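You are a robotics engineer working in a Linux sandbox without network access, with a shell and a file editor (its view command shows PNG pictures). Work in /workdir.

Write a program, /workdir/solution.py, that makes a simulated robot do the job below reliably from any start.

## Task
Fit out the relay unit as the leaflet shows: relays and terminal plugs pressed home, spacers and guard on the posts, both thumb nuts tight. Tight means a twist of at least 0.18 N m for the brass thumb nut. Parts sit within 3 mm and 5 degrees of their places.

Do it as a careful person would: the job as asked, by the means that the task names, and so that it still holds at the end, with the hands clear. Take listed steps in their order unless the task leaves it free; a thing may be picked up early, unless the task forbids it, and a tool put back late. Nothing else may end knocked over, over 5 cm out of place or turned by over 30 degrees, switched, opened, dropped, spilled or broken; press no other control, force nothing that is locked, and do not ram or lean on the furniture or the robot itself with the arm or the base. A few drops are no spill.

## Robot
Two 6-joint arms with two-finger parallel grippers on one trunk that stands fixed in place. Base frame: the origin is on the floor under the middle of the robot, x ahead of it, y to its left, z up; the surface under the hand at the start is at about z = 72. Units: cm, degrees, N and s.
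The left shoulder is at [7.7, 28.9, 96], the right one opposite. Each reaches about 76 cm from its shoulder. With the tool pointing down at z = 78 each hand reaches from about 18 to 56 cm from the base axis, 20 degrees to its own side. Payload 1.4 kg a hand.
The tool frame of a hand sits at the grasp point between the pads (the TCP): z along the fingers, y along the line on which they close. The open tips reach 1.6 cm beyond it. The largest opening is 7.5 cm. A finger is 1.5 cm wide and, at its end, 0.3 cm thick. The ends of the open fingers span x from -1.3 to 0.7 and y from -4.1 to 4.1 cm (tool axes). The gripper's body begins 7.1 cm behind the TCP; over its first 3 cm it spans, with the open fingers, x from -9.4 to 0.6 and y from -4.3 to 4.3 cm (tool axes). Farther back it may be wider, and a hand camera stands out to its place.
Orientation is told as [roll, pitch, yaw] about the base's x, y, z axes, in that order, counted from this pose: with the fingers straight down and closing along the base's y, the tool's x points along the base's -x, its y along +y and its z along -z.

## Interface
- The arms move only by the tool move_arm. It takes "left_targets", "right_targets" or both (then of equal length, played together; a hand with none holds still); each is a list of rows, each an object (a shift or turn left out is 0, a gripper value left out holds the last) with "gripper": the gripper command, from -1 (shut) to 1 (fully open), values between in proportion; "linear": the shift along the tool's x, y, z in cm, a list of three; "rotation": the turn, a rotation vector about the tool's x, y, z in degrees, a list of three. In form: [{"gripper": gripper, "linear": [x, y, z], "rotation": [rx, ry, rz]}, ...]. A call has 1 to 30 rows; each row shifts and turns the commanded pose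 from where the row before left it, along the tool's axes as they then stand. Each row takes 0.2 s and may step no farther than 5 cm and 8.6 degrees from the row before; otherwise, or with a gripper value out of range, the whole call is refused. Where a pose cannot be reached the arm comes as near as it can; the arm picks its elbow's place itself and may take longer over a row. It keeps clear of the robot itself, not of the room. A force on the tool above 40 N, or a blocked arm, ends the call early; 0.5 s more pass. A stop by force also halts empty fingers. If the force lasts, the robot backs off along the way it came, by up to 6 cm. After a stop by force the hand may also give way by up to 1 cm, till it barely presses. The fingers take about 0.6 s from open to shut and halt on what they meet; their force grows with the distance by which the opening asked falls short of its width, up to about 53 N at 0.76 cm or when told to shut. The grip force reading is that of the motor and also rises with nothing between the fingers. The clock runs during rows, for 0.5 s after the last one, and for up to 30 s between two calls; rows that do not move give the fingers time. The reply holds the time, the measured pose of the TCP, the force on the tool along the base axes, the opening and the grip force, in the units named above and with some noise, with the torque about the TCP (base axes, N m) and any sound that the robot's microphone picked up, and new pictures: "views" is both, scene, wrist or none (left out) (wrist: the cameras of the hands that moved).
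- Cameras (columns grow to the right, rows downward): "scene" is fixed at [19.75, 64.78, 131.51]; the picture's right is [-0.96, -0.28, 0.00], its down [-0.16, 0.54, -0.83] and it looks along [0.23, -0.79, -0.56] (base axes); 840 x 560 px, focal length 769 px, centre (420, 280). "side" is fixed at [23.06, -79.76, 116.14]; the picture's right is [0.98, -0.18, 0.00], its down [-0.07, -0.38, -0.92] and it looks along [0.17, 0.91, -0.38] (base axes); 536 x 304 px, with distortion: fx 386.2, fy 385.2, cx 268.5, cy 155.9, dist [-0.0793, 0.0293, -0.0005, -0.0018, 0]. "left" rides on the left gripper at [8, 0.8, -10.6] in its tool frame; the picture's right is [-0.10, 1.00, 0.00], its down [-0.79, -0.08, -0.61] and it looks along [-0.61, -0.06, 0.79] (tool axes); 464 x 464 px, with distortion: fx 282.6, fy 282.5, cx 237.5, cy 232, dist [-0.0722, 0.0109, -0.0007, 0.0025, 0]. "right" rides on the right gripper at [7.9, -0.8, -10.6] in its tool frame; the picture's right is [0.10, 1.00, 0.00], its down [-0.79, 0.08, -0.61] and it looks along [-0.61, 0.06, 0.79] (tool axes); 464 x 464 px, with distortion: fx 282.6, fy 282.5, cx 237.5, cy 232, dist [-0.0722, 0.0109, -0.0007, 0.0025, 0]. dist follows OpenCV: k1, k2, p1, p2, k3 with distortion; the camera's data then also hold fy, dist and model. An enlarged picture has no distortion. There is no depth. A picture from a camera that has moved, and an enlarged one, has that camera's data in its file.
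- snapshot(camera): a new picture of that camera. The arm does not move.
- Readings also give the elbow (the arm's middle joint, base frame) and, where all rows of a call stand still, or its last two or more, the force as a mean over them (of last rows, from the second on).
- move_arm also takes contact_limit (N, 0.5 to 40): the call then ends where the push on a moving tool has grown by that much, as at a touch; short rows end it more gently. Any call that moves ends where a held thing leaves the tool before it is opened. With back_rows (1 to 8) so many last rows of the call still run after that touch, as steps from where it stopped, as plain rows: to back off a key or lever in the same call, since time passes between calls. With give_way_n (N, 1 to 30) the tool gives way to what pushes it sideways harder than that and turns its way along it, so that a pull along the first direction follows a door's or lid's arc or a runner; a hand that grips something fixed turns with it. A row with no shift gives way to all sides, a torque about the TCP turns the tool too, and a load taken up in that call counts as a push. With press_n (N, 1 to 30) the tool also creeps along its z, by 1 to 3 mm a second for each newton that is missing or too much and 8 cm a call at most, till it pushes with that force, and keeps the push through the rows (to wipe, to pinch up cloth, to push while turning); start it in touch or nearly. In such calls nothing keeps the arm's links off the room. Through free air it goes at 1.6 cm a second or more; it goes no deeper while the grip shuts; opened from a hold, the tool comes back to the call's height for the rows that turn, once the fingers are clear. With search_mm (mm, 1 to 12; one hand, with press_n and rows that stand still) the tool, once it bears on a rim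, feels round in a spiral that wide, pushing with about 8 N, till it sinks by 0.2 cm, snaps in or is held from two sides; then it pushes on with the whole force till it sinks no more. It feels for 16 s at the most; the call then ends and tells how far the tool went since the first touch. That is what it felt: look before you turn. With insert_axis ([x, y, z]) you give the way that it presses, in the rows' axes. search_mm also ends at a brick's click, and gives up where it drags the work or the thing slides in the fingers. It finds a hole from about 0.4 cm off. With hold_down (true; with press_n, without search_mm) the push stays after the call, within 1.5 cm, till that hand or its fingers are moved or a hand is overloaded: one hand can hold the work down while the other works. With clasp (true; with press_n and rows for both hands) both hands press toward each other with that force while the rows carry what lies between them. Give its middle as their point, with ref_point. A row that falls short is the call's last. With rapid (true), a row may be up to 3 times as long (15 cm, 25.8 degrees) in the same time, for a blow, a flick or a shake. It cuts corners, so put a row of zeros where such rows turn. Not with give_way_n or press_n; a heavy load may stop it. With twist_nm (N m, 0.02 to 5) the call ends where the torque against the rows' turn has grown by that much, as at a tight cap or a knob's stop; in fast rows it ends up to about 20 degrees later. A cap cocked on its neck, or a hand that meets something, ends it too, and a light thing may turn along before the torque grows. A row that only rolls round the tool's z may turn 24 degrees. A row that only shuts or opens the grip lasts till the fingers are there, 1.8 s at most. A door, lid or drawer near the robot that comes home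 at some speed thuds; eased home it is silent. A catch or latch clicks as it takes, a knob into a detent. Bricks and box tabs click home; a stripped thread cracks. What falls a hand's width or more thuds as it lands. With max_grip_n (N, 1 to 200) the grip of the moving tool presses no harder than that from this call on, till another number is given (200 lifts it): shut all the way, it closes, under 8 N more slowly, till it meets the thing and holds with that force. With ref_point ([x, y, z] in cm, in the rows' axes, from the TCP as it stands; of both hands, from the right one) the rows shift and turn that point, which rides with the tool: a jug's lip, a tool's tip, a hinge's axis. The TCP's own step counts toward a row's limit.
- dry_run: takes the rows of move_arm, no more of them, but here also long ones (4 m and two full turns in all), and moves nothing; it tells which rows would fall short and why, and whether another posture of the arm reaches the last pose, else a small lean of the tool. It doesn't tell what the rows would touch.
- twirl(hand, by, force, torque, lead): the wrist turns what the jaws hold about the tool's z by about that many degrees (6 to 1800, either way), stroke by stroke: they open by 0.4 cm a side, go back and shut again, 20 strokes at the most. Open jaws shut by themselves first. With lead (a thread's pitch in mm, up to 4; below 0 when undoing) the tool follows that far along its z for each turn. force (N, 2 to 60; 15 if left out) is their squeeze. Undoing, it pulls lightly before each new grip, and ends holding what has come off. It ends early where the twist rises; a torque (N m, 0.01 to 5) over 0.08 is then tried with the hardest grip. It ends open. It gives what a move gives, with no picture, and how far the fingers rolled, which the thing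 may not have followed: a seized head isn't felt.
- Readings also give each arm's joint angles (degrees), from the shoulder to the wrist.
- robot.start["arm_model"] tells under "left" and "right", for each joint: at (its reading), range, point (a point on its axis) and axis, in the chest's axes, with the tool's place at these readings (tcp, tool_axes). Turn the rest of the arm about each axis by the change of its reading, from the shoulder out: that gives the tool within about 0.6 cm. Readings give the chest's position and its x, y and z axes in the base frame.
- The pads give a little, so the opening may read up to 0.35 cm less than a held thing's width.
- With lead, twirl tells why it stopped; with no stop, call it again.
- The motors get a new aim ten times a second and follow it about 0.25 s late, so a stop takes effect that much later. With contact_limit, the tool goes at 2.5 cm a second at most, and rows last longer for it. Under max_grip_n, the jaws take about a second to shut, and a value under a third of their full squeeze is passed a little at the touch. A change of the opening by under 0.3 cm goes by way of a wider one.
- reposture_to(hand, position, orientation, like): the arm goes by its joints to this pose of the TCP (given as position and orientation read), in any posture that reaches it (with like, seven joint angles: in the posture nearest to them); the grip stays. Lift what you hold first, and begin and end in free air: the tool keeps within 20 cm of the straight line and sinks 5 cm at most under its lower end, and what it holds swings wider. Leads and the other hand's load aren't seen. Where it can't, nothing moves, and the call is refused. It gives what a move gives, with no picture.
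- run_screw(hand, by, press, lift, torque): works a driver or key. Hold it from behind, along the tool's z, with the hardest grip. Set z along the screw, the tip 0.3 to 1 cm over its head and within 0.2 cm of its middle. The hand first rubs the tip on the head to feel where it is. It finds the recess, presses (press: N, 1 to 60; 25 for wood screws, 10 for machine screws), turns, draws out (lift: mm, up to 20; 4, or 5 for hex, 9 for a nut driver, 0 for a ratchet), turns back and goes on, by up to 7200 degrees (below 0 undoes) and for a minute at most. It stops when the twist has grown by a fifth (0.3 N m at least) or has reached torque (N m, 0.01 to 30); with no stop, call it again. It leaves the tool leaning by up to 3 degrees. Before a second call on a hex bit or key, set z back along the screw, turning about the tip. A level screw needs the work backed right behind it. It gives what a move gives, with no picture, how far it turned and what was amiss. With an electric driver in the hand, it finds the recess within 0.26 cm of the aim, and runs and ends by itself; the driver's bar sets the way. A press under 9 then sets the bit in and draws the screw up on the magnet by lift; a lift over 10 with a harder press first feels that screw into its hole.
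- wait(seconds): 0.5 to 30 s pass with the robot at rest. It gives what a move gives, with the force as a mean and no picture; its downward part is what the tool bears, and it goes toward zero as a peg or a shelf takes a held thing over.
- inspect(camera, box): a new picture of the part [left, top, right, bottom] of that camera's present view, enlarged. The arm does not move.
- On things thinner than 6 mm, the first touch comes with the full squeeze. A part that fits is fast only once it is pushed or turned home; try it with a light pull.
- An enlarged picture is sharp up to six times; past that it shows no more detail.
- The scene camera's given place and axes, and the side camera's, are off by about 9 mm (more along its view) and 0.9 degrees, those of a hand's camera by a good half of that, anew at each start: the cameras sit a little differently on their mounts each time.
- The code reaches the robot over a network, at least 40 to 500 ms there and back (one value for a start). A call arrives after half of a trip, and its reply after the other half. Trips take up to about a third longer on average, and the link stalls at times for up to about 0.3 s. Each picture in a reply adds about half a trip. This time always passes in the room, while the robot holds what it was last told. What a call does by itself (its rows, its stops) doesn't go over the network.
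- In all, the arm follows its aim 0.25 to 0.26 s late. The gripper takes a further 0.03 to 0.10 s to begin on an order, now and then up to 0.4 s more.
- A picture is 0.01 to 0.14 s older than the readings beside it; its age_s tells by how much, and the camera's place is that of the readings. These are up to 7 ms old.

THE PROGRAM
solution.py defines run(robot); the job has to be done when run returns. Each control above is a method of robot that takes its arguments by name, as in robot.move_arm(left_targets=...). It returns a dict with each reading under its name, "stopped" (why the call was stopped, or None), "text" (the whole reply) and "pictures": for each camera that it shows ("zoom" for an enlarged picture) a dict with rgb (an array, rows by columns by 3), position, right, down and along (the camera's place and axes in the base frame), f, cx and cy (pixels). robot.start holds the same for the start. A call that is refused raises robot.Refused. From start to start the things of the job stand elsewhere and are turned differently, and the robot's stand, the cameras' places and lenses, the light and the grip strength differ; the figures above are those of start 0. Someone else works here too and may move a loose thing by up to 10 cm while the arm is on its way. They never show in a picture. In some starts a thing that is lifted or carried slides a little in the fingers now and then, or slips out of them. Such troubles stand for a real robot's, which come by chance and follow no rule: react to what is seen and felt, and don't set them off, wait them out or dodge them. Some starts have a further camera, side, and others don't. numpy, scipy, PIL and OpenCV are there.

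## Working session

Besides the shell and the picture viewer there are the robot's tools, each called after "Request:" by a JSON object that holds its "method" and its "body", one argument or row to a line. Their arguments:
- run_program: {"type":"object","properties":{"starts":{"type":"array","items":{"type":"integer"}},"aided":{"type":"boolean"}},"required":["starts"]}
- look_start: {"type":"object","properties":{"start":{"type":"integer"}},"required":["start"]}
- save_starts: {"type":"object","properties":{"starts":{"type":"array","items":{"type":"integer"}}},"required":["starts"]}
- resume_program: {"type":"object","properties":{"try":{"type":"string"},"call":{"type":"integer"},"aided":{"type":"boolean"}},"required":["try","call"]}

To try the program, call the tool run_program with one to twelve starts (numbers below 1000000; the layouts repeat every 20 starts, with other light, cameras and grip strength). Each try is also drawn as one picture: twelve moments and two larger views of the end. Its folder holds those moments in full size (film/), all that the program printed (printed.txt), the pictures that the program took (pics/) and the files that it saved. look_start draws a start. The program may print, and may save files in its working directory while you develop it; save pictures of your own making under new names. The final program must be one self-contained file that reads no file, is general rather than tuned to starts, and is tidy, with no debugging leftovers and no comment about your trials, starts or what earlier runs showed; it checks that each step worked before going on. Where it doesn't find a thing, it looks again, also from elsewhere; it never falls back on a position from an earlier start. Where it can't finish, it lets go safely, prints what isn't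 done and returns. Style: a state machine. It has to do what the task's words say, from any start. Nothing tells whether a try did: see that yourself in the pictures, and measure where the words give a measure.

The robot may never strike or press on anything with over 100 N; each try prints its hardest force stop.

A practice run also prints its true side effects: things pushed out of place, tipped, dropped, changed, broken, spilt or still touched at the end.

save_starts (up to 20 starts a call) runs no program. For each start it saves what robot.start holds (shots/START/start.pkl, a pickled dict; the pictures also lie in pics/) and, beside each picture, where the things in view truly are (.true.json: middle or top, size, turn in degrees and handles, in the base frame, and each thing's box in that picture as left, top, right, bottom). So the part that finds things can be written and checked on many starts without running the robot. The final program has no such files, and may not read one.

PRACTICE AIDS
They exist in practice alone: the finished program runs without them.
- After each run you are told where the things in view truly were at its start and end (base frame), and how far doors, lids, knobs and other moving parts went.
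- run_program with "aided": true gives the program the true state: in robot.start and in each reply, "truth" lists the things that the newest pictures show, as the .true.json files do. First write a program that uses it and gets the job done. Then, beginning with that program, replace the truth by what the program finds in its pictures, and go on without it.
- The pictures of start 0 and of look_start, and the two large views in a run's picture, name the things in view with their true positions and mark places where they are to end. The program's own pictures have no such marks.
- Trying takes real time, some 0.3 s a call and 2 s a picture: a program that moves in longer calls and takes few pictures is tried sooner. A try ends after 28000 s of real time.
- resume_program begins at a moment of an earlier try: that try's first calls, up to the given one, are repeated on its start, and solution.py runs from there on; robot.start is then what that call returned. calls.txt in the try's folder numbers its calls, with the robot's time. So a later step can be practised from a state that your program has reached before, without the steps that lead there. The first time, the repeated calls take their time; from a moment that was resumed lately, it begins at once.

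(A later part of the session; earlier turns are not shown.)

```bash
cd /workdir; cat src/d_kin.py src/g2_finder.py; cat dev/hook.py dev/main.py dev/build.py /tmp/ed1.py
```

```text
# ---------------------------------------------------------------- kinematics

class Kinematics:
    """Closed-form kinematics in the joints azimuth, shoulder, elbow, wrist pitch, wrist yaw and roll."""

    MASSES = (1.5, 1.0, 0.45, 0.4, 0.7)

    def __init__(self, start, side):
        model = start['arm_model'][side]
        real = [0, 1, 3, 4, 5, 6]
        chest = np.array(start['chest position'])
        points, axes = np.array(model['point'])[real] + chest, unit(np.array(model['axis'])[real])
        tool = pose(Rotation.from_matrix(np.array(model['tool_axes']).T).as_matrix(), model['tcp'] + chest)
        wrist = points[5] + axes[5] * ((points[4] - points[5]) @ axes[5])
        self.base = np.r_[points[0, :2], points[1, 2]]
        self.offset = norm(points[1] - self.base)
        self.links = norm(np.diff([points[1], points[2], points[3], wrist], axis=0))
        self.wrist = apply(inverse(tool), wrist)
        signs = np.array([axes[0, 2], -1, 1, 1, 1, 1])
        limits = (np.array(model['range'])[real] - np.array(model['at'])[real, None]) * signs[:, None]
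        limits = np.sort(limits, axis=1) + self.joints(tool)[:, None]
        limits[2, 0] = 0
        limits[4:] = np.outer(np.ptp(limits[4:], axis=1) / 2, (-1, 1))
        self.low, self.high = limits.T

    def joints(self, T):
        """Joint angles for tool poses; the elbow angle is negative where a pose is too far."""
        upper, fore, hand = self.links
        R = T[..., :3, :3]
        wrist = T[..., :3, 3] + R @ self.wrist - self.base
        azimuth = np.arctan2(wrist[..., 1], wrist[..., 0])
        c, s = np.cos(azimuth)[..., None], np.sin(azimuth)[..., None]
        out, across, up = c * R[..., 0, :] + s * R[..., 1, :], c * R[..., 1, :] - s * R[..., 0, :], R[..., 2, :]
        pitch = np.arctan2(out[..., 2], -up[..., 2])
        ahead = np.cos(pitch)[..., None] * out + np.sin(pitch)[..., None] * up
        r = norm(wrist[..., :2]) - self.offset - hand * np.sin(pitch)
        h = wrist[..., 2] + hand * np.cos(pitch)
        cosine = (r * r + h * h - upper ** 2 - fore ** 2) / (2 * upper * fore)
        elbow = np.where(cosine < 1, np.arccos(np.clip(cosine, -1, 1)), 1 - cosine)
        shoulder = np.arctan2(h, r) + np.arctan2(fore * np.sin(elbow), upper + fore * np.cos(elbow))
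        return np.stack([azimuth, shoulder, elbow, shoulder - elbow - pitch, np.arcsin(np.clip(across[..., 2], -1, 1)),
                         np.arctan2(ahead[..., 1], -ahead[..., 0])], -1) / RAD

    def chain(self, q):
        """The tool pose, and a point and the axis of each joint."""
        azimuth, shoulder, elbow, wrist, yaw, roll = np.moveaxis(np.asarray(q) * RAD, -1, 0)[..., None]
        out, across = np.cos(azimuth) * EX + np.sin(azimuth) * EY, np.cos(azimuth) * EY - np.sin(azimuth) * EX
        pitch = shoulder - elbow - wrist
        along, ahead = np.sin(pitch) * out - np.cos(pitch) * EZ, np.cos(pitch) * out + np.sin(pitch) * EZ
        p1 = self.base + self.offset * out
        p2 = p1 + self.links[0] * (np.cos(shoulder) * out + np.sin(shoulder) * EZ)
        p3 = p2 + self.links[1] * (np.cos(shoulder - elbow) * out + np.sin(shoulder - elbow) * EZ)
        p4 = p3 + self.links[2] * along
        z, side = np.cos(yaw) * along + np.sin(yaw) * across, np.cos(yaw) * across - np.sin(yaw) * along
        R = np.stack([np.sin(roll) * side - np.cos(roll) * ahead, np.cos(roll) * side + np.sin(roll) * ahead, z], -1)
        points = np.stack([self.base + 0 * out, p1, p2, p3, p4, p4], -2)
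        axes = np.stack([EZ + 0 * out, -across, across, across, ahead, z], -2)
        return pose(R, p4 - R @ self.wrist), points, axes

    def tool(self, q):
        return self.chain(q)[0]

    def torques(self, q, point, force):
        """Torque on each joint (N m) of a force, in base axes, at a point in the tool frame."""
        T, points, axes = self.chain(q)
        return np.cross(axes, apply(T, point) - points) @ force / 100

    def load(self, q):
        """Torque of the arm's own weight on each joint (N m)."""
        T, points, axes = self.chain(q)
        hand = T[..., :3, 3] + T[..., :3, :3] @ (-3, 0, -9)
        ends = np.concatenate([points[..., 1:, :], hand[..., None, :]], -2)
        centres = (ends[..., :-1, :] + ends[..., 1:, :]) / 2
        centres[..., -1, :] = hand
        borne = np.triu(np.ones((6, 6)))[:, 1:] * self.MASSES
        lever = borne @ centres - borne.sum(1)[:, None] * points
        return (np.cross(lever, -0.0981 * EZ) * axes).sum(-1)

    def room(self, q):
        """How far the nearest joint is from its limit."""
        return np.minimum(q - self.low, self.high - q).min(-1)


class Calibration:
    """Where the tool and its camera truly are in the work frame, learnt from sightings of the unit.

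    The parameters are joint offsets, the joints' sag under load, the pose of the arm's base and that of the hand.
    """

    USUAL = np.r_[-0.1, 0.7, 0, 0, 0.4, 0.2, 0, 0.066, 0.196, 0.5, 0, 0, 0, 0, -0.68, -0.26, -0.97, 0, 0, 0, -0.3, -0.45, 0, 0]
    ORIGIN = np.array([48.0, -3.0, 73.96])
    SIGMA = np.r_[0.4, 0.25, 0.3, 2, 2, 2.5, 0.01, 0.02, 0.04, 0.25, 0.5, 0.01, 4, 4, 0.3, 0.3, 0.25, 0.5, 0.4, 0.4, 0.7, [0.5] * 3]

    def __init__(self, kinematics, mount):
        self.kinematics, self.mount = kinematics, mount
        self.sigma = self.SIGMA.copy()
        self.x, self.covariance = self.USUAL, np.diag(self.sigma ** 2)
        self.sightings = []

    def frame(self, x):
        base = self.kinematics.base
        return pose(p=base - self.ORIGIN) @ twist(x[12:18]) @ pose(p=-base)

    def in_base(self, points):
        return apply(inverse(self.frame(self.x)), points)

    def bend(self, q, x):
        return x[:6] + x[6:12] * self.kinematics.load(q)

    def hand(self, x):
        return self.mount @ twist(x[18:]) @ inverse(self.mount)

    def tool(self, q, x=None):
        x = self.x if x is None else x
        return self.frame(x) @ self.kinematics.tool(q + self.bend(q, x)) @ self.hand(x)

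    def camera(self, q, x=None):
        return self.tool(q, x) @ self.mount

    def joints(self, T):
        """The joint readings at which the tool is at T."""
        q = self.kinematics.joints(inverse(self.frame(self.x)) @ T @ inverse(self.hand(self.x)))
        return q - self.bend(q - self.bend(q, self.x), self.x)

    def slopes(self, q):
        """How the unit seems to shift and turn with each parameter."""
        camera = self.camera(q)
        return np.stack([untwist(camera @ inverse(self.camera(q, self.x + step))) / 1e-3
                         for step in np.eye(24) * 1e-3], -1)

    def slack(self, q):
        """Covariance of what the parameters cannot explain."""
        twists = spread(np.eye(4), self.tool(q)[:3, 3], np.eye(3), [0.07] * 3, [0.15] * 3)
        return twists @ twists.T

    def doubt(self, q):
        """Twists by which the unit may seem to be off in a picture taken at q."""
        J = self.slopes(q)
        return np.linalg.cholesky(J @ self.covariance @ J.T + self.slack(q))

    def add(self, q, camera, information):
        noise = np.linalg.inv(3 * information + 1e-3 * np.eye(6)) + self.slack(q)
        self.sightings.append((q, camera, np.linalg.inv(np.linalg.cholesky(noise))))
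        self.solve()

    def solve(self):
        q, cameras, whiten = map(np.array, zip(*self.sightings))
        for k in range(3):
            miss = (whiten @ untwist(self.camera(q) @ inverse(cameras))[..., None])[..., 0]
            trust = 1 / (1 + (miss ** 2).sum(1) / 20) if k else np.ones(len(q))
            J = whiten @ self.slopes(q)
            self.covariance = np.linalg.inv(np.einsum('n,nij,nik', trust, J, J) + np.diag(self.sigma ** -2))
            pull = np.einsum('n,nij,ni', trust, J, miss) + (self.USUAL - self.x) / self.sigma ** 2
            self.x = self.x + self.covariance @ pull

    def fix_mount(self, mount):
        self.mount, self.sigma[18:] = mount, (0.07, 0.08, 0.12, 0.15, 0.1, 0.2)
        self.solve()


# ------------------------------------------------------------- finding parts

class Finder:
    """Finds the loose parts in pictures from above, and tells from close by how one of them lies."""

    CELL = 0.3
    ORDER = ('metal', 'yellow', 'orange', 'green', 'blue', 'brass', 'pale')
    CUBE = Rotation.create_group('O').as_matrix()

    def __init__(self, bench):
        self.bench = bench
        self.mistakes = []

    def peaks(self, kind, views, space):
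        """Places on the ground over which the pictures agree on the kind's colour."""
        x0, x1, y0, y1 = TABLE
        x1 = min(x1, self.bench.leaflet[0, 3] + 9)
        grid = np.stack(np.meshgrid(np.arange(x0, x1, self.CELL), np.arange(y0, y1, self.CELL), 0.0), -1)[:, :, 0]
        grid[..., 2] = space.ground(grid)
        points = grid + EZ * (1.5 if kind.name in ('relay', 'guard') else 0.8)
        total = count = 0.0
        for view in views:
            u, seen = view.shows(apply(inverse(view.T), points), 1)
            u = (u * 0.5).astype(int)
            total, count = total + seen * np.maximum(view.mask(kind.colour)[u[..., 1], u[..., 0]], 0), count + seen
        blur = 2.0 if kind.name == 'guard' else 0.35
        evidence = cv2.GaussianBlur((total / (count + 0.5)).astype(np.float32), (0, 0), blur / self.CELL)
        top = (evidence == cv2.dilate(evidence, np.ones((9, 9)))) & (evidence > 0.15)
        return grid[top][np.argsort(-evidence[top])]

    def guess(self, kind, views, ground, count, tilt):
        """The pose near a place on the ground whose colours match best."""
        shape = kind.shape
        starts = np.concatenate([pose(p=ground + (x, y, 0)) @ kind.lying(30) for x in (-0.9, 0, 0.9) for y in (-0.9, 0, 0.9)])
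        if kind.name == 'guard':
            starts = np.concatenate([shift(z=BOARD_Z + z - ground[2]) @ starts for z in (0, 1.2)])
        merits = colour_match(shape, views, starts, 150)[0].reshape(-1, len(kind.lying(30)))
        starts = starts.reshape(*merits.shape, 4, 4)[merits.argmax(0), np.arange(merits.shape[1])]
        starts = starts[np.argsort(-merits.max(0))[:count]]
        loose = max(0.5, shape.radius / 4)
        twists = [spread(T, apply(T, shape.centre), np.eye(3), (loose, loose, 0.25), (tilt, tilt, 15)) for T in starts]
        poses, merits = anneal(shape, views, starts, twists, 7, 50, 200)
        return poses[merits.argmax()]

    def spot(self, kind, views, ground):
        """The likeliest part near a place."""
        centre = ground + EZ
        views = [view for view in views if view.shows(apply(inverse(view.T), centre))[1]] or views
        views = sorted(views, key=lambda view: angle_between(view.T[:3, 3] - centre, EZ))[:7]
        return Part(kind, self.guess(kind, views, ground, 6, 6))

    def merit(self, part, views):
        """How well the pictures bear a part out; little where they hardly show its place."""
        shape = part.kind.shape
        nudges = np.array([(x, y, 0) for x in (-0.3, 0, 0.3) for y in (-0.3, 0, 0.3)])
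        matches = np.array([colour_match(shape, [view], pose(p=nudges @ view.T[:3, :3].T) @ part.T, 400) for view in views])
        explained, covered = matches[:, 0].max(1).sum(), matches[:, 1].mean(1).sum()
        mistaken = sum(other.kind is part.kind and norm(other.centre - part.centre) < 1.5 for other in self.mistakes)
        return explained / (covered + shape.spot_area.sum() / 4 / 35 ** 2) - 0.25 * mistaken

    def list_parts(self, views):
        """Replaces what is known of the loose parts by what these pictures show."""
        bench = self.bench
        known = [part for part in bench.parts if part.seat is None]
        bench.parts = [part for part in bench.parts if part.seat is not None]
        space = bench.space()
        for view in views:
            bench.obstruct(view).keep_to_table()
        for kind in sorted(bench.kinds, key=lambda kind: self.ORDER.index(kind.colour)):
            missing = len(kind.seats) - sum(part.kind is kind for part in bench.parts)
            found = [self.spot(kind, views, place) for place in self.peaks(kind, views, space)[:missing * 3 + 2 * bool(missing)]]
            for _ in range(min(missing, len(found))):
                merits = [self.merit(part, views) for part in found]
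                say('spots', kind.name, ' '.join('%.2f %s' % (merit, part.centre.round(1)) for merit, part in zip(merits, found)))
                if max(merits) < 0.03:
                    break
                part = found.pop(np.argmax(merits))
                part = next((old for old in known if old.kind is kind and not old.rough and old not in bench.parts
                             and norm(old.centre - part.centre) < 1), part)
                bench.parts.append(part)
                for view in views:
                    view.blank(part.outline(0.5))

    def leads(self, kind, views):
        """Places on the unit where a part that has dropped may lie."""
        bench, covers = self.bench, [view.cover.copy() for view in views]
        fitted = [part for part in bench.parts if part.seat is not None]
        space = bench.space()
        for view in views:
            view.obstruct(bench.panel, bench.leaflet)
            view.discount_background(bench.leaflet)
            view.obstruct(bench.unit, bench.place)
            for part in fitted:
                view.obstruct(part.kind.shape, part.T)
        places = [place for place in self.peaks(kind, views, space) if (abs(apply(inverse(bench.place), place)[:2]) < (8, 11)).all()]
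        found = [self.spot(kind, views, place) for place in places[:10]]
        found = [part for part in found if all(norm(part.centre - other.centre) > 1.2 for other in fitted)]
        ranked = sorted(((self.merit(part, views), part) for part in found), key=lambda pair: -pair[0])
        say('leads', kind.name, ' '.join('%.2f %s' % (merit, part.centre.round(1)) for merit, part in ranked))
        for view, cover in zip(views, covers):
            view.cover = cover
        return [part for merit, part in ranked[:3] if merit > 0.05]

    def survey(self, round_number=0):
        """Looks over the whole table with both arms, from other angles in each round."""
        bench, views = self.bench, []
        turned = (0, 35, -35)[round_number % 3]
        for arm in sorted(bench.arms, key=lambda arm: arm is not bench.active):
            bench.use(arm)
            space = bench.space()
            for x, y, yaw, lean in ((-13, 4, -30, -5), (-12, 19, 10, -5), (1, 15, 0, 0), (10, 22, -40, 5), (4, 4, -20, 0)):
                point = np.array([x, y * arm.sign - 3, -1.0])
                tool, _ = bench.viewpoint(arm, point, 30, (yaw + turned) * arm.sign, lean, space)
                if tool is not None:
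                    bench.travel(arm, tool, arm.OPEN, space=space)
                    views.append(arm.look())
        return views

    def fuse(self, shape, views, T):
        """Fits a pose in each picture alone, since the cameras are not placed exactly, and averages the fits."""
        centre = apply(T, shape.centre)
        twists = spread(T, centre, np.eye(3), [0.2] * 3, [4] * 3)
        slack = spread(T, centre, np.eye(3), [0.08] * 3, [0.4] * 3)
        fits = [refit(shape, [view], T, twists, 5, 50) for view in views]
        weights = [np.linalg.inv(np.linalg.inv(fit.information + 1e-4 * np.eye(6)) + slack @ slack.T) * fit.support ** 2
                   for fit in fits]
        pull = sum(W @ untwist(inverse(T) @ fit.T) for W, fit in zip(weights, fits))
        T = T @ twist(np.linalg.solve(sum(weights) + np.linalg.inv(twists @ twists.T), pull))
        seen = sum(fit.seen for fit in fits) + 1e-9
        support, match = np.array([(fit.support, fit.match) for fit in fits]).T @ [fit.seen / seen for fit in fits]
        return T, support, match, sum(fit.explained for fit in fits)

    def identify(self, part, views, space):
        """How a part lies: its pose, how well that fits, and by how much it beats the poses that look alike."""
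        kind, shape = part.kind, part.kind.shape
        T = self.guess(kind, views, np.r_[part.centre[:2], space.ground(part.centre)], 14, 12)
        starts = []
        for other in [part.T, *(T @ kind.turned(self.CUBE))]:
            if len(starts) < 2 or all(kind.gap(other, start)[1] > 30 for start in starts[1:]):
                starts.append(other)
        twists = [spread(T, apply(T, shape.centre), np.eye(3), [0.3] * 3, [8] * 3) for T in starts]
        poses, merits = anneal(shape, views, starts, twists, 7, 50, 300)
        order = np.argsort(-merits)[:8]
        fits = [self.fuse(shape, views, T) for T in poses[order[merits[order] >= merits.max() - 0.3 * abs(merits.max())]]]
        covered = max(colour_match(shape, views, poses[order[0]])[1], 1e-9)
        merits = [support + explained / covered for _, support, _, explained in fits]
        T, support, match, _ = fits[np.argmax(merits)]
        rival = max([merit for merit, fit in zip(merits, fits) if kind.gap(T, fit[0])[1] > 40], default=0.0)
        return T, support, match, max(merits) - rival

    def settle(self, kind, T, space):
        """Levels a pose that is all but lying on level ground."""
        centre = apply(T, kind.shape.centre)
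        if kind.round and angle_between(T[:3, 2], EZ * T[2, 2]) > 6:
            T = T @ turn(EZ, np.arctan2(-T[2, 1], -T[2, 0]) / RAD)
        for rest in kind.rests:
            up = T[:3, :3] @ rest[2, :3]
            level = pose(p=centre) @ pose(swing(up, EZ)) @ pose(p=-centre) @ T
            ground = space.ground(centre)
            ground = min((TABLE_Z, BOARD_Z), key=lambda z: abs(z - ground))
            height = apply(level, kind.hull)[:, 2].min() - ground
            if angle_between(up, EZ) < 5 and abs(height) < 0.45:
                return shift(z=-height) @ level
        return T

    def examine(self, part):
        """Looks at a part from several sides till its pose is clear. Tells whether it is there."""
        bench, kind = self.bench, part.kind
        space, ground = bench.space(), bench.space(part)
        side = bench.arms[0].calibration.in_base(part.centre)[1]
        arm = bench.active if bench.active and side * bench.active.sign > -6 else bench.arms[int(side > 0)]
        bench.use(arm)
        bearing = arm.bearing(part.centre) + (0, 25, -25)[part.troubles % 3]
        views, found = [], False
        for yaw, lean in ((-40, 15), (40, 15), (100, 25), (-100, 25), (0, -15)):
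            tool, _ = bench.viewpoint(arm, part.centre, 18 + 1.2 * kind.shape.radius, bearing + yaw * arm.sign, lean, space)
            if tool is None:
                continue
            bench.travel(arm, tool, arm.OPEN, space=space)
            views.append(bench.obstruct(arm.look(part.centre, kind.shape.radius + 1.6), part))
            if len(views) > 1:
                T, support, match, lead = self.identify(part, views, ground)
                found = support > 0.45 and match > 0.35
                say('examine', kind.name, [v.n for v in views], untwist(T), 'sup %.2f match %.2f lead %.2f' % (support, match, lead))
                if found:
                    part.T, part.rough = self.settle(kind, T, ground), False
                if (found and lead > 0.1) or (not found and (match < 0.2 or len(views) > 2)):
                    break
        if not found:
            self.mistakes.append(part)
        return found
import pickle,time,zlib
np.set_printoptions(precision=2,suppress=True,linewidth=220,formatter={'float':lambda x:f'{x:.2f}'})
LOG=open('log.pkl','ab');TXT=open('out.txt','a')
def say(*a): print(*a,file=TXT,flush=True)
def keep(**k): pickle.dump(k,LOG);LOG.flush()
_look=Arm.look;NPIC=[0]
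def look(self,point=None,radius=None):
    v=_look(self,point,radius);v.n=NPIC[0];NPIC[0]+=1
    keep(kind='pic',n=v.n,side=self.side,png=cv2.imencode('.png',v.rgb)[1],f=v.f,c=v.c,T=v.T,grey=v.grey,q=self.q,tool=self.tool,width=self.width,point=point,truth=self.reply.get('truth'))
    return v
Arm.look=look
_sight=Bench.sight_unit
def sight(self,arm,view,start=None):
    T0=view.T;t=time.process_time();f=_sight(self,arm,view,start)
    if f is None: say('pic',view.n,'UNIT NOT SEEN')
    else:
        say('pic',view.n,arm.side,'unit',untwist(f.T),'sup %.2f match %.2f seen %d surprise %.1f'%(f.support,f.match,f.seen,f.surprise),'cpu %.2f'%(time.process_time()-t))
        keep(kind='unit',n=view.n,side=arm.side,q=arm.q,camera=view.T,information=f.information)
    return f
Bench.sight_unit=sight
_mount=Arm.find_mount
def mount_(self,views):
    m=self.calibration.mount;ok=_mount(self,views);say('mount',ok,untwist(inverse(m)@self.calibration.mount),'x',self.calibration.x[:18]);keep(kind='mount',side=self.side,nominal=m,mount=self.calibration.mount);return ok
Arm.find_mount=mount_

def scene(b,arm,point,r=3.5,cam='scene'):
    p=SCENE[cam];T=pose(np.array([p['right'],p['down'],p['along']]).T,p['position'])
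    X=apply(inverse(T),arm.calibration.in_base(point));u=X[:2]/X[2]*p['f']+(p['cx'],p['cy']);h=r/X[2]*p['f']+18
    z=b.robot.inspect(camera=cam,box=[int(u[0]-h),int(u[1]-h),int(u[0]+h),int(u[1]+h)])['pictures']['zoom']
    keep(kind='scene',n=NPIC[0],png=cv2.imencode('.png',z['rgb'])[1]);say('scene pic',NPIC[0]);NPIC[0]+=1
import re,os
SCENE={}
def st(arm):
    t=' '.join(l for l in arm.reply['text'].split('\n') if not l.startswith(('left_','right_','chest','clock','truth')))
    t=re.sub(r"(left|right) joints allow[^]]*\]",'',t)
    return f"F {np.array(arm.reply[arm.side+'_ft_force'])} M {np.array(arm.reply[arm.side+'_torque'])} w {arm.width} "+t[:420]
class Counted:
    def __init__(s,robot,n=0): s.r=robot;s.n=n;s.start=robot.start;s.Refused=robot.Refused
    def __getattr__(s,k):
        if k.startswith('__') or k=='r': raise AttributeError(k)
        f=getattr(s.r,k)
        def g(**a):
            s.n+=1;return f(**a)
        return g
    def __getstate__(s): return {'n':s.n}
class Pk(pickle.Pickler):
    def reducer_override(s,o):
        if isinstance(o,type) and o.__name__ in globals() and globals()[o.__name__] is o and o.__module__!='builtins' and not o.__module__.startswith('scipy'): return (eval,('__import__("builtins").SOL[%r]'%o.__name__,))
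        return NotImplemented
import builtins;builtins.SOL=globals()
def checkpoint(robot,state,tag):
    with open(f'cp{robot.n}.pkl','wb') as f: Pk(f).dump((robot,state,SCENE,NPIC[0]))
    say('checkpoint',robot.n,tag)
def restore(robot,path):
    c,state,sc,n=pickle.load(open(path,'rb'));c.__init__(robot,c.n);SCENE.update(sc);NPIC[0]=n;return c,state
def begin(robot):
    keep(kind='start',start={k:v for k,v in robot.start.items() if k!='pictures'})
    SCENE.update({k:{a:x for a,x in p.items() if a!='rgb'} for k,p in robot.start['pictures'].items()});return Counted(robot)

_send=Arm.send
def send_(self,rows,**o):
    g,l=self.goal,self.lead;ok=_send(self,rows,**o);r=self.reply
    keep(kind='move',side=self.side,rows=rows,options=o,goal=g,lead=l,q=self.q,F=r[self.side+'_ft_force'],M=r[self.side+'_torque'],ok=ok,width=self.width,heard=self.heard,clock=r['clock'],ff=r[self.side+'_finger_force'])
    return ok
Arm.send=send_
Space.__getstate__=lambda s:{'z':zlib.compress(pickle.dumps(s.__dict__),1)}
Space.__setstate__=lambda s,d:s.__dict__.update(pickle.loads(zlib.decompress(d['z'])))
T_BEGIN=time.time();WALL,MAXSET=6000,4
def mark(job,state):
    if state.name in('CHOOSE','SURVEY','INSERT','SCREW','RECOVER') and not os.environ.get('NOCP'): checkpoint(job.bench.robot,(job,state.name),state.name)
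    if time.time()-T_BEGIN>WALL or job.setbacks>MAXSET: raise SystemExit('dev limit')
def run(robot):
    import traceback
    try: Job(begin(robot)).run()
    except SystemExit: say('DEV LIMIT')
    except Exception: say(traceback.format_exc());raise
    say('cpu %.0f wall %.0f'%(time.process_time(),time.time()-T_BEGIN))
import glob,sys,os,re
os.chdir('/workdir')
src=''.join(open(f).read() for f in sorted(glob.glob('src/*.py')))
open('dev/core.py','w').write(src)
if 'final' in sys.argv:
    open('solution.py','w').write(re.sub(r'(?m)^ *say\(.*\n','',src))
elif len(sys.argv)>1:
    open('solution.py','w').write(src+''.join('\n\n'+open(f).read() for f in sys.argv[1:]))
import re
def sub(f,a,b,n=1):
    s=open('/workdir/src/'+f).read()
    assert s.count(a)>=1,(f,a)
    assert n!=1 or s.count(a)==1,(f,a,s.count(a))
    open('/workdir/src/'+f,'w').write(s.replace(a,b))
def cut(f,a,b,new):
    s=open('/workdir/src/'+f).read()
    i=s.index(a);j=s.index(b,i) if b else len(s)
    open('/workdir/src/'+f,'w').write(s[:i]+new+s[j:])
```

```bash
cd /workdir; cat src/c_vision.py
```

```text
# -------------------------------------------------------------------- vision

def above(x, level, width):
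    return np.clip((x - level) / width, -1, 1)


def below(x, level, width):
    return np.clip((level - x) / width, -1, 1)


def all_of(*tests):
    return np.minimum.reduce(tests)


# Each colour is a test, from -1 to 1, on log(red / green), log(blue / green) and the log brightness,
# all relative to the gripper's grey.
COLOURS = {
    'yellow': lambda r, b, v: all_of(below(b, -0.55, 0.12), below(r + 0.1 * b, 0.22, 0.06), above(r, -0.15, 0.1)),
    'brass': lambda r, b, v: all_of(below(b, -0.48, 0.08), below(r + 0.3 * b, 0.14, 0.06), above(r, -0.1, 0.1)),
    'tarnish': lambda r, b, v: np.maximum(COLOURS['brass'](r, b, v), np.minimum(below(v, 0.3, 0.3), below(b, 0, 0.1)) * 0.5),
    'orange': lambda r, b, v: all_of(above(r + 0.2 * b, 0.25, 0.07), below(b, -0.1, 0.1)),
    'red': lambda r, b, v: all_of(above(r, 0.28, 0.12), above(b + 0.5 * r, -0.35, 0.1)),
    'green': lambda r, b, v: all_of(below(r, -0.3, 0.12), below(b - 0.36 * r, -0.04, 0.06)),
    'circuit': lambda r, b, v: all_of(below(r, -0.14, 0.08), below(b, 0.0, 0.06)),
    'blue': lambda r, b, v: all_of(above(b + 0.2 * r, 0.215, 0.035), below(r, -0.1, 0.1)),
    'wood': lambda r, b, v: all_of(below(b, -0.14, 0.08), above(b, -0.55, 0.1), above(r, -0.03, 0.06), below(r, 0.3, 0.06)),
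    'table': lambda r, b, v: all_of(above(b, 0.1, 0.05), below(r, -0.14, 0.06), below(b + 0.2 * r, 0.215, 0.035)),
    'pale': lambda r, b, v: all_of(below(np.hypot(r, b), 0.2, 0.06), above(v, 0.22, 0.2)),
    'metal': lambda r, b, v: all_of(below(np.hypot(r + 0.03, b - 0.04), 0.19, 0.06), above(v, 0.1, 0.2)),
    'grey': lambda r, b, v: below(np.hypot(r, b), 0.27, 0.1),
    'dark': lambda r, b, v: all_of(below(v, 0.3, 0.25), below(np.hypot(r, b), 0.35, 0.15)),
    'black': lambda r, b, v: all_of(below(v, 0.0, 0.3), below(np.hypot(r, b), 0.35, 0.12)),
}


def log_colour(rgb):
    return np.log(rgb.astype(np.float32) + 12)


class View:
    """An undistorted picture with its camera's pose and a depth map of what is known to be in the way."""

    COARSE = 4

    def __init__(self, picture, T, grey):
        self.rgb, self.T, self.grey = picture['rgb'], T, grey
        self.f, self.c = picture['f'], np.array([picture['cx'], picture['cy']]) - 0.5
        self.size = np.array(self.rgb.shape[1::-1])
        self.cover = np.zeros(self.size[::-1] // self.COARSE + 1, np.float32)
        self.masks, self.tone = {}, None

    def project(self, points):
        """Pixels for points in the camera's frame."""
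        return points[..., :2] * (self.f / np.maximum(points[..., 2:], 0.1)) + self.c

    def pixels(self, points):
        return self.project(apply(inverse(self.T), points))

    def rays(self, pixels):
        flat = (np.asarray(pixels, float) - self.c) / self.f
        return np.concatenate([flat, np.ones(flat.shape[:-1] + (1,))], -1)

    def at_height(self, pixels, z):
        rays = self.rays(pixels) @ self.T[:3, :3].T
        return self.T[:3, 3] + rays * ((z - self.T[2, 3]) / np.minimum(rays[..., 2], -1e-3))[..., None]

    def obstruct(self, shape, T):
        """Notes that a shape hides what lies behind it."""
        M = inverse(self.T) @ T
        for corners, planes in shape.solids:
            X = apply(M, corners)
            if X[:, 2].max() < 1:
                continue
            cells = self.project(X) / self.COARSE
            (u0, v0), (u1, v1) = np.clip([cells.min(0) - 2, cells.max(0) + 2], 0, self.cover.shape[::-1]).astype(int)
            if u1 > u0 and v1 > v0:
                rays = self.rays((np.stack(np.meshgrid(np.arange(u0, u1), np.arange(v0, v1)), -1) + 0.5) * self.COARSE)
                normals = planes[:, :3] @ M[:3, :3].T
                slope = rays @ normals.T
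                depth = (normals @ M[:3, 3] - planes[:, 3] + 0.06) / np.where(slope == 0, 1e-9, slope)
                enter, leave = np.where(slope < 0, depth, 0.1).max(-1), np.where(slope >= 0, depth, 1e3).min(-1)
                patch = self.cover[v0:v1, u0:u1]
                patch[:] = np.maximum(patch, np.where(enter < leave, 1 / enter, 0))

    def blank(self, corners):
        """Takes the outline of these points out of the picture."""
        X = apply(inverse(self.T), corners)
        if X[:, 2].min() > 1:
            outline = cv2.convexHull(np.round((self.project(X) / self.COARSE - 0.5) * 16).astype(np.int32))
            cv2.fillConvexPoly(self.cover, outline, 1, shift=4)

    def discount_background(self, leaflet):
        """Takes no grey or white that is seen against the floor or the leaflet for a part."""
        rows, columns = self.mask('pale').shape
        pixels = np.stack(np.meshgrid(np.arange(columns), np.arange(rows)), -1) * 2
        x, y, _ = np.moveaxis(self.at_height(pixels, TABLE_Z), -1, 0)
        pale = (x < TABLE[0]) | (x > TABLE[1]) | (y < TABLE[2]) | (y > TABLE[3])
        M, normal = inverse(leaflet) @ self.T, np.cross(LEAFLET_TOP, EY)
        rays = self.rays(pixels) @ M[:3, :3].T
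        _, y, z = np.moveaxis(M[:3, 3] - rays * (M[:3, 3] @ normal / np.minimum(rays @ normal, -1e-3))[..., None], -1, 0)
        pale |= (abs(y) < LEAFLET_WIDTH / 2 + 0.3) & (z > -0.3) & (z < LEAFLET_TOP[2])
        for colour in ('pale', 'metal'):
            self.mask(colour)[pale] = np.minimum(self.mask(colour)[pale], 0)

    def keep_to_table(self):
        """Leaves out what is seen against known things."""
        self.cover[cv2.dilate((self.cover > 0).astype(np.uint8), np.ones((3, 3))) > 0] = 1

    def shows(self, points, border=4):
        """Pixels of points in the camera's frame, and which of them are in the picture and not covered."""
        u = self.project(points)
        inside = np.clip(u, border, self.size - 1 - border)
        cell = (inside * (1 / self.COARSE)).astype(int)
        free = self.cover[cell[..., 1], cell[..., 0]] * (points[..., 2] - 0.25) < 1
        return inside, free & (inside[..., 0] == u[..., 0]) & (inside[..., 1] == u[..., 1]) & (points[..., 2] > 1)

    def mask(self, colour):
        """A colour's test for every other pixel."""
        if colour not in self.masks:
            small = cv2.resize(self.rgb, None, fx=0.5, fy=0.5, interpolation=cv2.INTER_AREA)
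            red, green, blue = np.moveaxis(log_colour(small) - self.grey, -1, 0)
            test = COLOURS[colour](red - green, blue - green, np.maximum(np.maximum(red, green), blue))
            self.masks[colour] = cv2.GaussianBlur(test.astype(np.float32), (0, 0), 0.6).astype(np.float16)
        return self.masks[colour]

    def edges(self, u, across, reach):
        """Edges along short lines through the pixels u: at each half pixel, the contrast of an edge there and its offset."""
        steps = np.arange(-reach - 1.5, reach + 1.51, 0.5)
        grid = u[:, None] + steps[:, None] * across[:, None]
        along = (across[:, ::-1] * (-1.2, 1.2))[:, None]
        if self.tone is None:
            self.tone = np.sqrt(self.rgb.astype(np.float32) + 8) * 16
        profile = sum(cv2.remap(self.tone, (grid + k * along).astype(np.float32), None, cv2.INTER_LINEAR,
                                borderMode=cv2.BORDER_REPLICATE) for k in (-1, 0, 1))
        slope = norm(profile[:, 4:] + profile[:, 3:-1] - profile[:, 1:-3] - profile[:, :-4]) / 9
        before, here, after = slope[:, :-2], slope[:, 1:-1], slope[:, 2:]
        offsets = steps[3:-3] + 0.5 * np.clip(0.5 * (before - after) / np.minimum(before - 2 * here + after, -1e-6), -1, 1)
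        return here * ((here >= before) & (here > after)), offsets


def spread(T, pivot, axes, shifts, turns):
    """Own-frame twists of a pose: one for each shift along and turn about the given axes through the pivot."""
    axes = T[:3, :3].T @ axes
    lever = np.cross(apply(inverse(T), pivot), axes.T).T * RAD
    return np.block([[axes, lever], [np.zeros((3, 3)), axes]]) * np.r_[shifts, turns]


def colour_match(shape, views, poses, count=None):
    """For each pose, how much of the pictures its colours explain, how much it covers, and how much of that tells."""
    spots, normals = shape.spot[:count], shape.spot_normal[:count]
    area = shape.spot_area[:count] * len(shape.spot) / len(spots)
    explained = covered = telling = 0
    for view in views:
        M = inverse(view.T) @ poses
        X, eye = apply(M, spots), inverse(M)[..., :3, 3]
        u, seen = view.shows(X, 1)
        facing = np.maximum(eye @ normals.T - (spots * normals).sum(1), 0)
        size = area * facing * seen / np.maximum(X[..., 2], 1) ** 3
        u = (u * 0.5).astype(int)
        tests = np.stack([view.mask(colour) for colour in shape.colours])[shape.spot_colour[:count], u[..., 1], u[..., 0]]
        explained, covered = explained + (size * tests).sum(-1), covered + size.sum(-1)
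        telling = telling + (size * (tests != 0)).sum(-1)
    return explained, covered, telling


def anneal(shape, views, starts, twists, rounds=6, tries=60, count=250, step=1.0):
    """Moves each start by random mixes of its twists to where the colours match best."""
    random = np.random.default_rng(1)
    starts, twists = np.asarray(starts), np.asarray(twists)
    mean = np.zeros((len(starts), 1, 6))
    scale = np.tile(np.eye(6) * step, (len(starts), 1, 1))
    worth = 0.004 * colour_match(shape, views, starts, count)[1].mean()
    for _ in range(rounds):
        z = mean + random.normal(size=(len(starts), tries, 6)) @ scale
        z[:, :1] = mean
        poses = starts[:, None] @ twist(z @ np.swapaxes(twists, 1, 2))
        merit = np.array([colour_match(shape, views, row, count)[0] for row in poses]) - worth * (z * z).sum(-1)
        order = np.argsort(-merit, axis=1)
        elite = np.take_along_axis(z, order[:, :max(6, tries // 7), None], 1) - mean
        variance = np.swapaxes(elite, 1, 2) @ elite / elite.shape[1]
        mean = mean + elite.mean(1, keepdims=True)
        scale = np.swapaxes(np.linalg.cholesky(0.6 * variance + 0.25 * np.swapaxes(scale, 1, 2) @ scale), 1, 2)
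    best = np.arange(len(starts)), order[:, 0]
    return poses[best], merit[best]


class Outline:
    """The points on the edges of a shape at T that the pictures show."""

    def __init__(self, shape, views, T):
        self.views, rows = [], []
        for view in views:
            M = inverse(view.T) @ T
            eye = inverse(M)[:3, 3]
            a, b = (shape.edge_normals * unit(eye - shape.edge)).sum(-1)
            sharp = (np.maximum(a, b) > 0.12) & ((np.minimum(a, b) > 0.06) | (np.minimum(a, b) < 0))
            X = apply(M, shape.edge)
            u, seen = view.shows(X)
            k = np.flatnonzero(seen & np.where(shape.blended, a * b < 0, sharp))
            k = k[~shape.hides(shape.edge[k], eye)]
            if len(k) > 5:
                across = unit(view.project(X[k] + 0.01 * shape.tangent[k] @ M[:3, :3].T) - u[k])[:, ::-1] * (-1, 1)
                normals = np.c_[across * view.f, -((u[k] - view.c) * across).sum(1)] / X[k, 2:] @ view.T[:3, :3].T
                self.views.append((view, u[k], across))
                rows.append((shape.edge[k], shape.edge_weight[k], normals, view.T[:3, 2] / X[k, 2:], view.T[:3, 3] + 0 * X[k]))
        if rows:
            self.points, self.share, self.normals, self.depths, self.eyes = map(np.concatenate, zip(*rows))
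            self.weight = self.share * 4 / max(1, self.share.sum() / 40)

    def edges(self, reach):
        return map(np.concatenate, zip(*(view.edges(u, across, reach) for view, u, across in self.views)))

    def misses(self, T, offsets=0.0):
        """By how many pixels each point, with the shape at T, misses an edge at that offset, and the slopes of that."""
        normals = self.normals - self.depths * np.reshape(offsets, (-1, 1))
        own = normals @ T[:3, :3]
        return ((apply(T, self.points) - self.eyes) * normals).sum(1), np.c_[own, np.cross(self.points, own) * RAD]


def edge_strength(contrast):
    return np.clip((contrast - 2.5) / 10, 0, 1)


class Fit:
    """A pose that lays a shape's edges on those in the pictures, near a prior pose with the given twists."""

    def __init__(self, shape, views, start, prior, twists, reaches=(7, 4, 3, 2.5)):
        self.T, self.support, self.seen, self.information = start, 0.0, 0, np.zeros((6, 6))
        whiten = np.linalg.inv(twists)
        for reach in reaches:
            outline = Outline(shape, views, self.T)
            if not outline.views:
                break
            contrast, offsets = outline.edges(reach)
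            merit = np.minimum(contrast, 14 + 0.15 * contrast) * np.exp(-(offsets / reach) ** 2)
            best = np.arange(len(merit)), merit.argmax(1)
            strength = edge_strength(contrast[best])
            for k in range(4):
                miss, J = outline.misses(self.T, offsets[best])
                weight = outline.weight * strength / (1 + (miss * (3 + k) / reach) ** 2) ** 2
                self.information = J.T @ (J * weight[:, None])
                pull = J.T @ (weight * miss) + whiten.T @ whiten @ untwist(inverse(prior) @ self.T)
                self.T = self.T @ twist(-np.linalg.solve(self.information + whiten.T @ whiten, pull))
            self.seen = outline.share.sum()
            self.support = (outline.share * strength * (abs(miss) < 1.2)).sum() / self.seen
        self.surprise = norm(whiten @ untwist(inverse(prior) @ self.T))
        self.explained, self.covered, telling = colour_match(shape, views, self.T) if shape.spots else (0.0, 0.0, 0.0)
        self.match = (self.explained + 0.05 * self.covered) / (telling + 0.1 * self.covered + 1e-9)


def edge_search(shape, views, prior, twists, count=2):
    """Lets many poses round a prior slide onto the nearest edges. Returns the best ones, with their merits."""
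    outline = Outline(shape, views, prior)
    if not outline.views:
        return []
    J = outline.misses(prior)[1] @ twists
    reach = int(np.clip(3 * np.percentile(norm(J), 80), 8, 60))
    strength = edge_strength(next(outline.edges(reach))).astype(np.float32)
    products, rows = (J[:, :, None] * J[:, None]).reshape(-1, 36), np.arange(len(J))
    z = np.random.default_rng(0).normal(size=(160, 6)) * np.linspace(0, 2, 160)[:, None]
    for blur in (5, 4, 3, 2, 1.5, 1.2, 1, 1):
        steps = np.arange(-3 * blur, 3 * blur + 0.1, 0.5)[None]
        near, pull = (cv2.filter2D(strength, -1, np.exp(-0.5 * (steps / blur) ** 2) * factor, borderType=cv2.BORDER_CONSTANT)
                      for factor in (1, steps))
        cells = rows, np.clip(2 * (z @ J.T + reach) + 0.5, 0, 4 * reach).astype(int)
        hit = np.minimum(near[cells], 1)
        weight = outline.weight * hit / blur ** 2
        step = (weight * pull[cells] / (near[cells] + 1e-3)) @ J - z
        z = z + np.linalg.solve((weight @ products).reshape(-1, 6, 6) + np.eye(6), step[..., None])[..., 0]
    merits, found = hit @ outline.share / outline.share.sum() - 0.004 * (z * z).sum(1), []
    for _ in range(count):
        best = merits.argmax()
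        found.append((merits[best], prior @ twist(twists @ z[best])))
        merits[((z - z[best]) @ J.T).std(1) < 1.5] = -1
    return found


def refit(shape, views, prior, twists, rounds=6, tries=80):
    """The best fit near a prior pose, after a search by edges and that many rounds of a search by colour."""
    found = sorted(((merit, variant, T) for variant in shape.variants for merit, T in edge_search(variant, views, prior, twists)),
                   key=lambda found: -found[0])[:3]
    fits = [Fit(variant, views, T, prior, twists, (4, 3, 2.5)) for _, variant, T in found]
    shape = found[0][1] if found else shape
    fits.append(Fit(shape, views, anneal(shape, views, [prior], [twists], rounds, tries, 400)[0][0] if rounds else prior, prior, twists))
    scale = max(max(fit.covered for fit in fits), 1e-9)
    return max(fits, key=lambda fit: fit.support + 0.5 * fit.explained / scale - 0.004 * fit.surprise ** 2)
```

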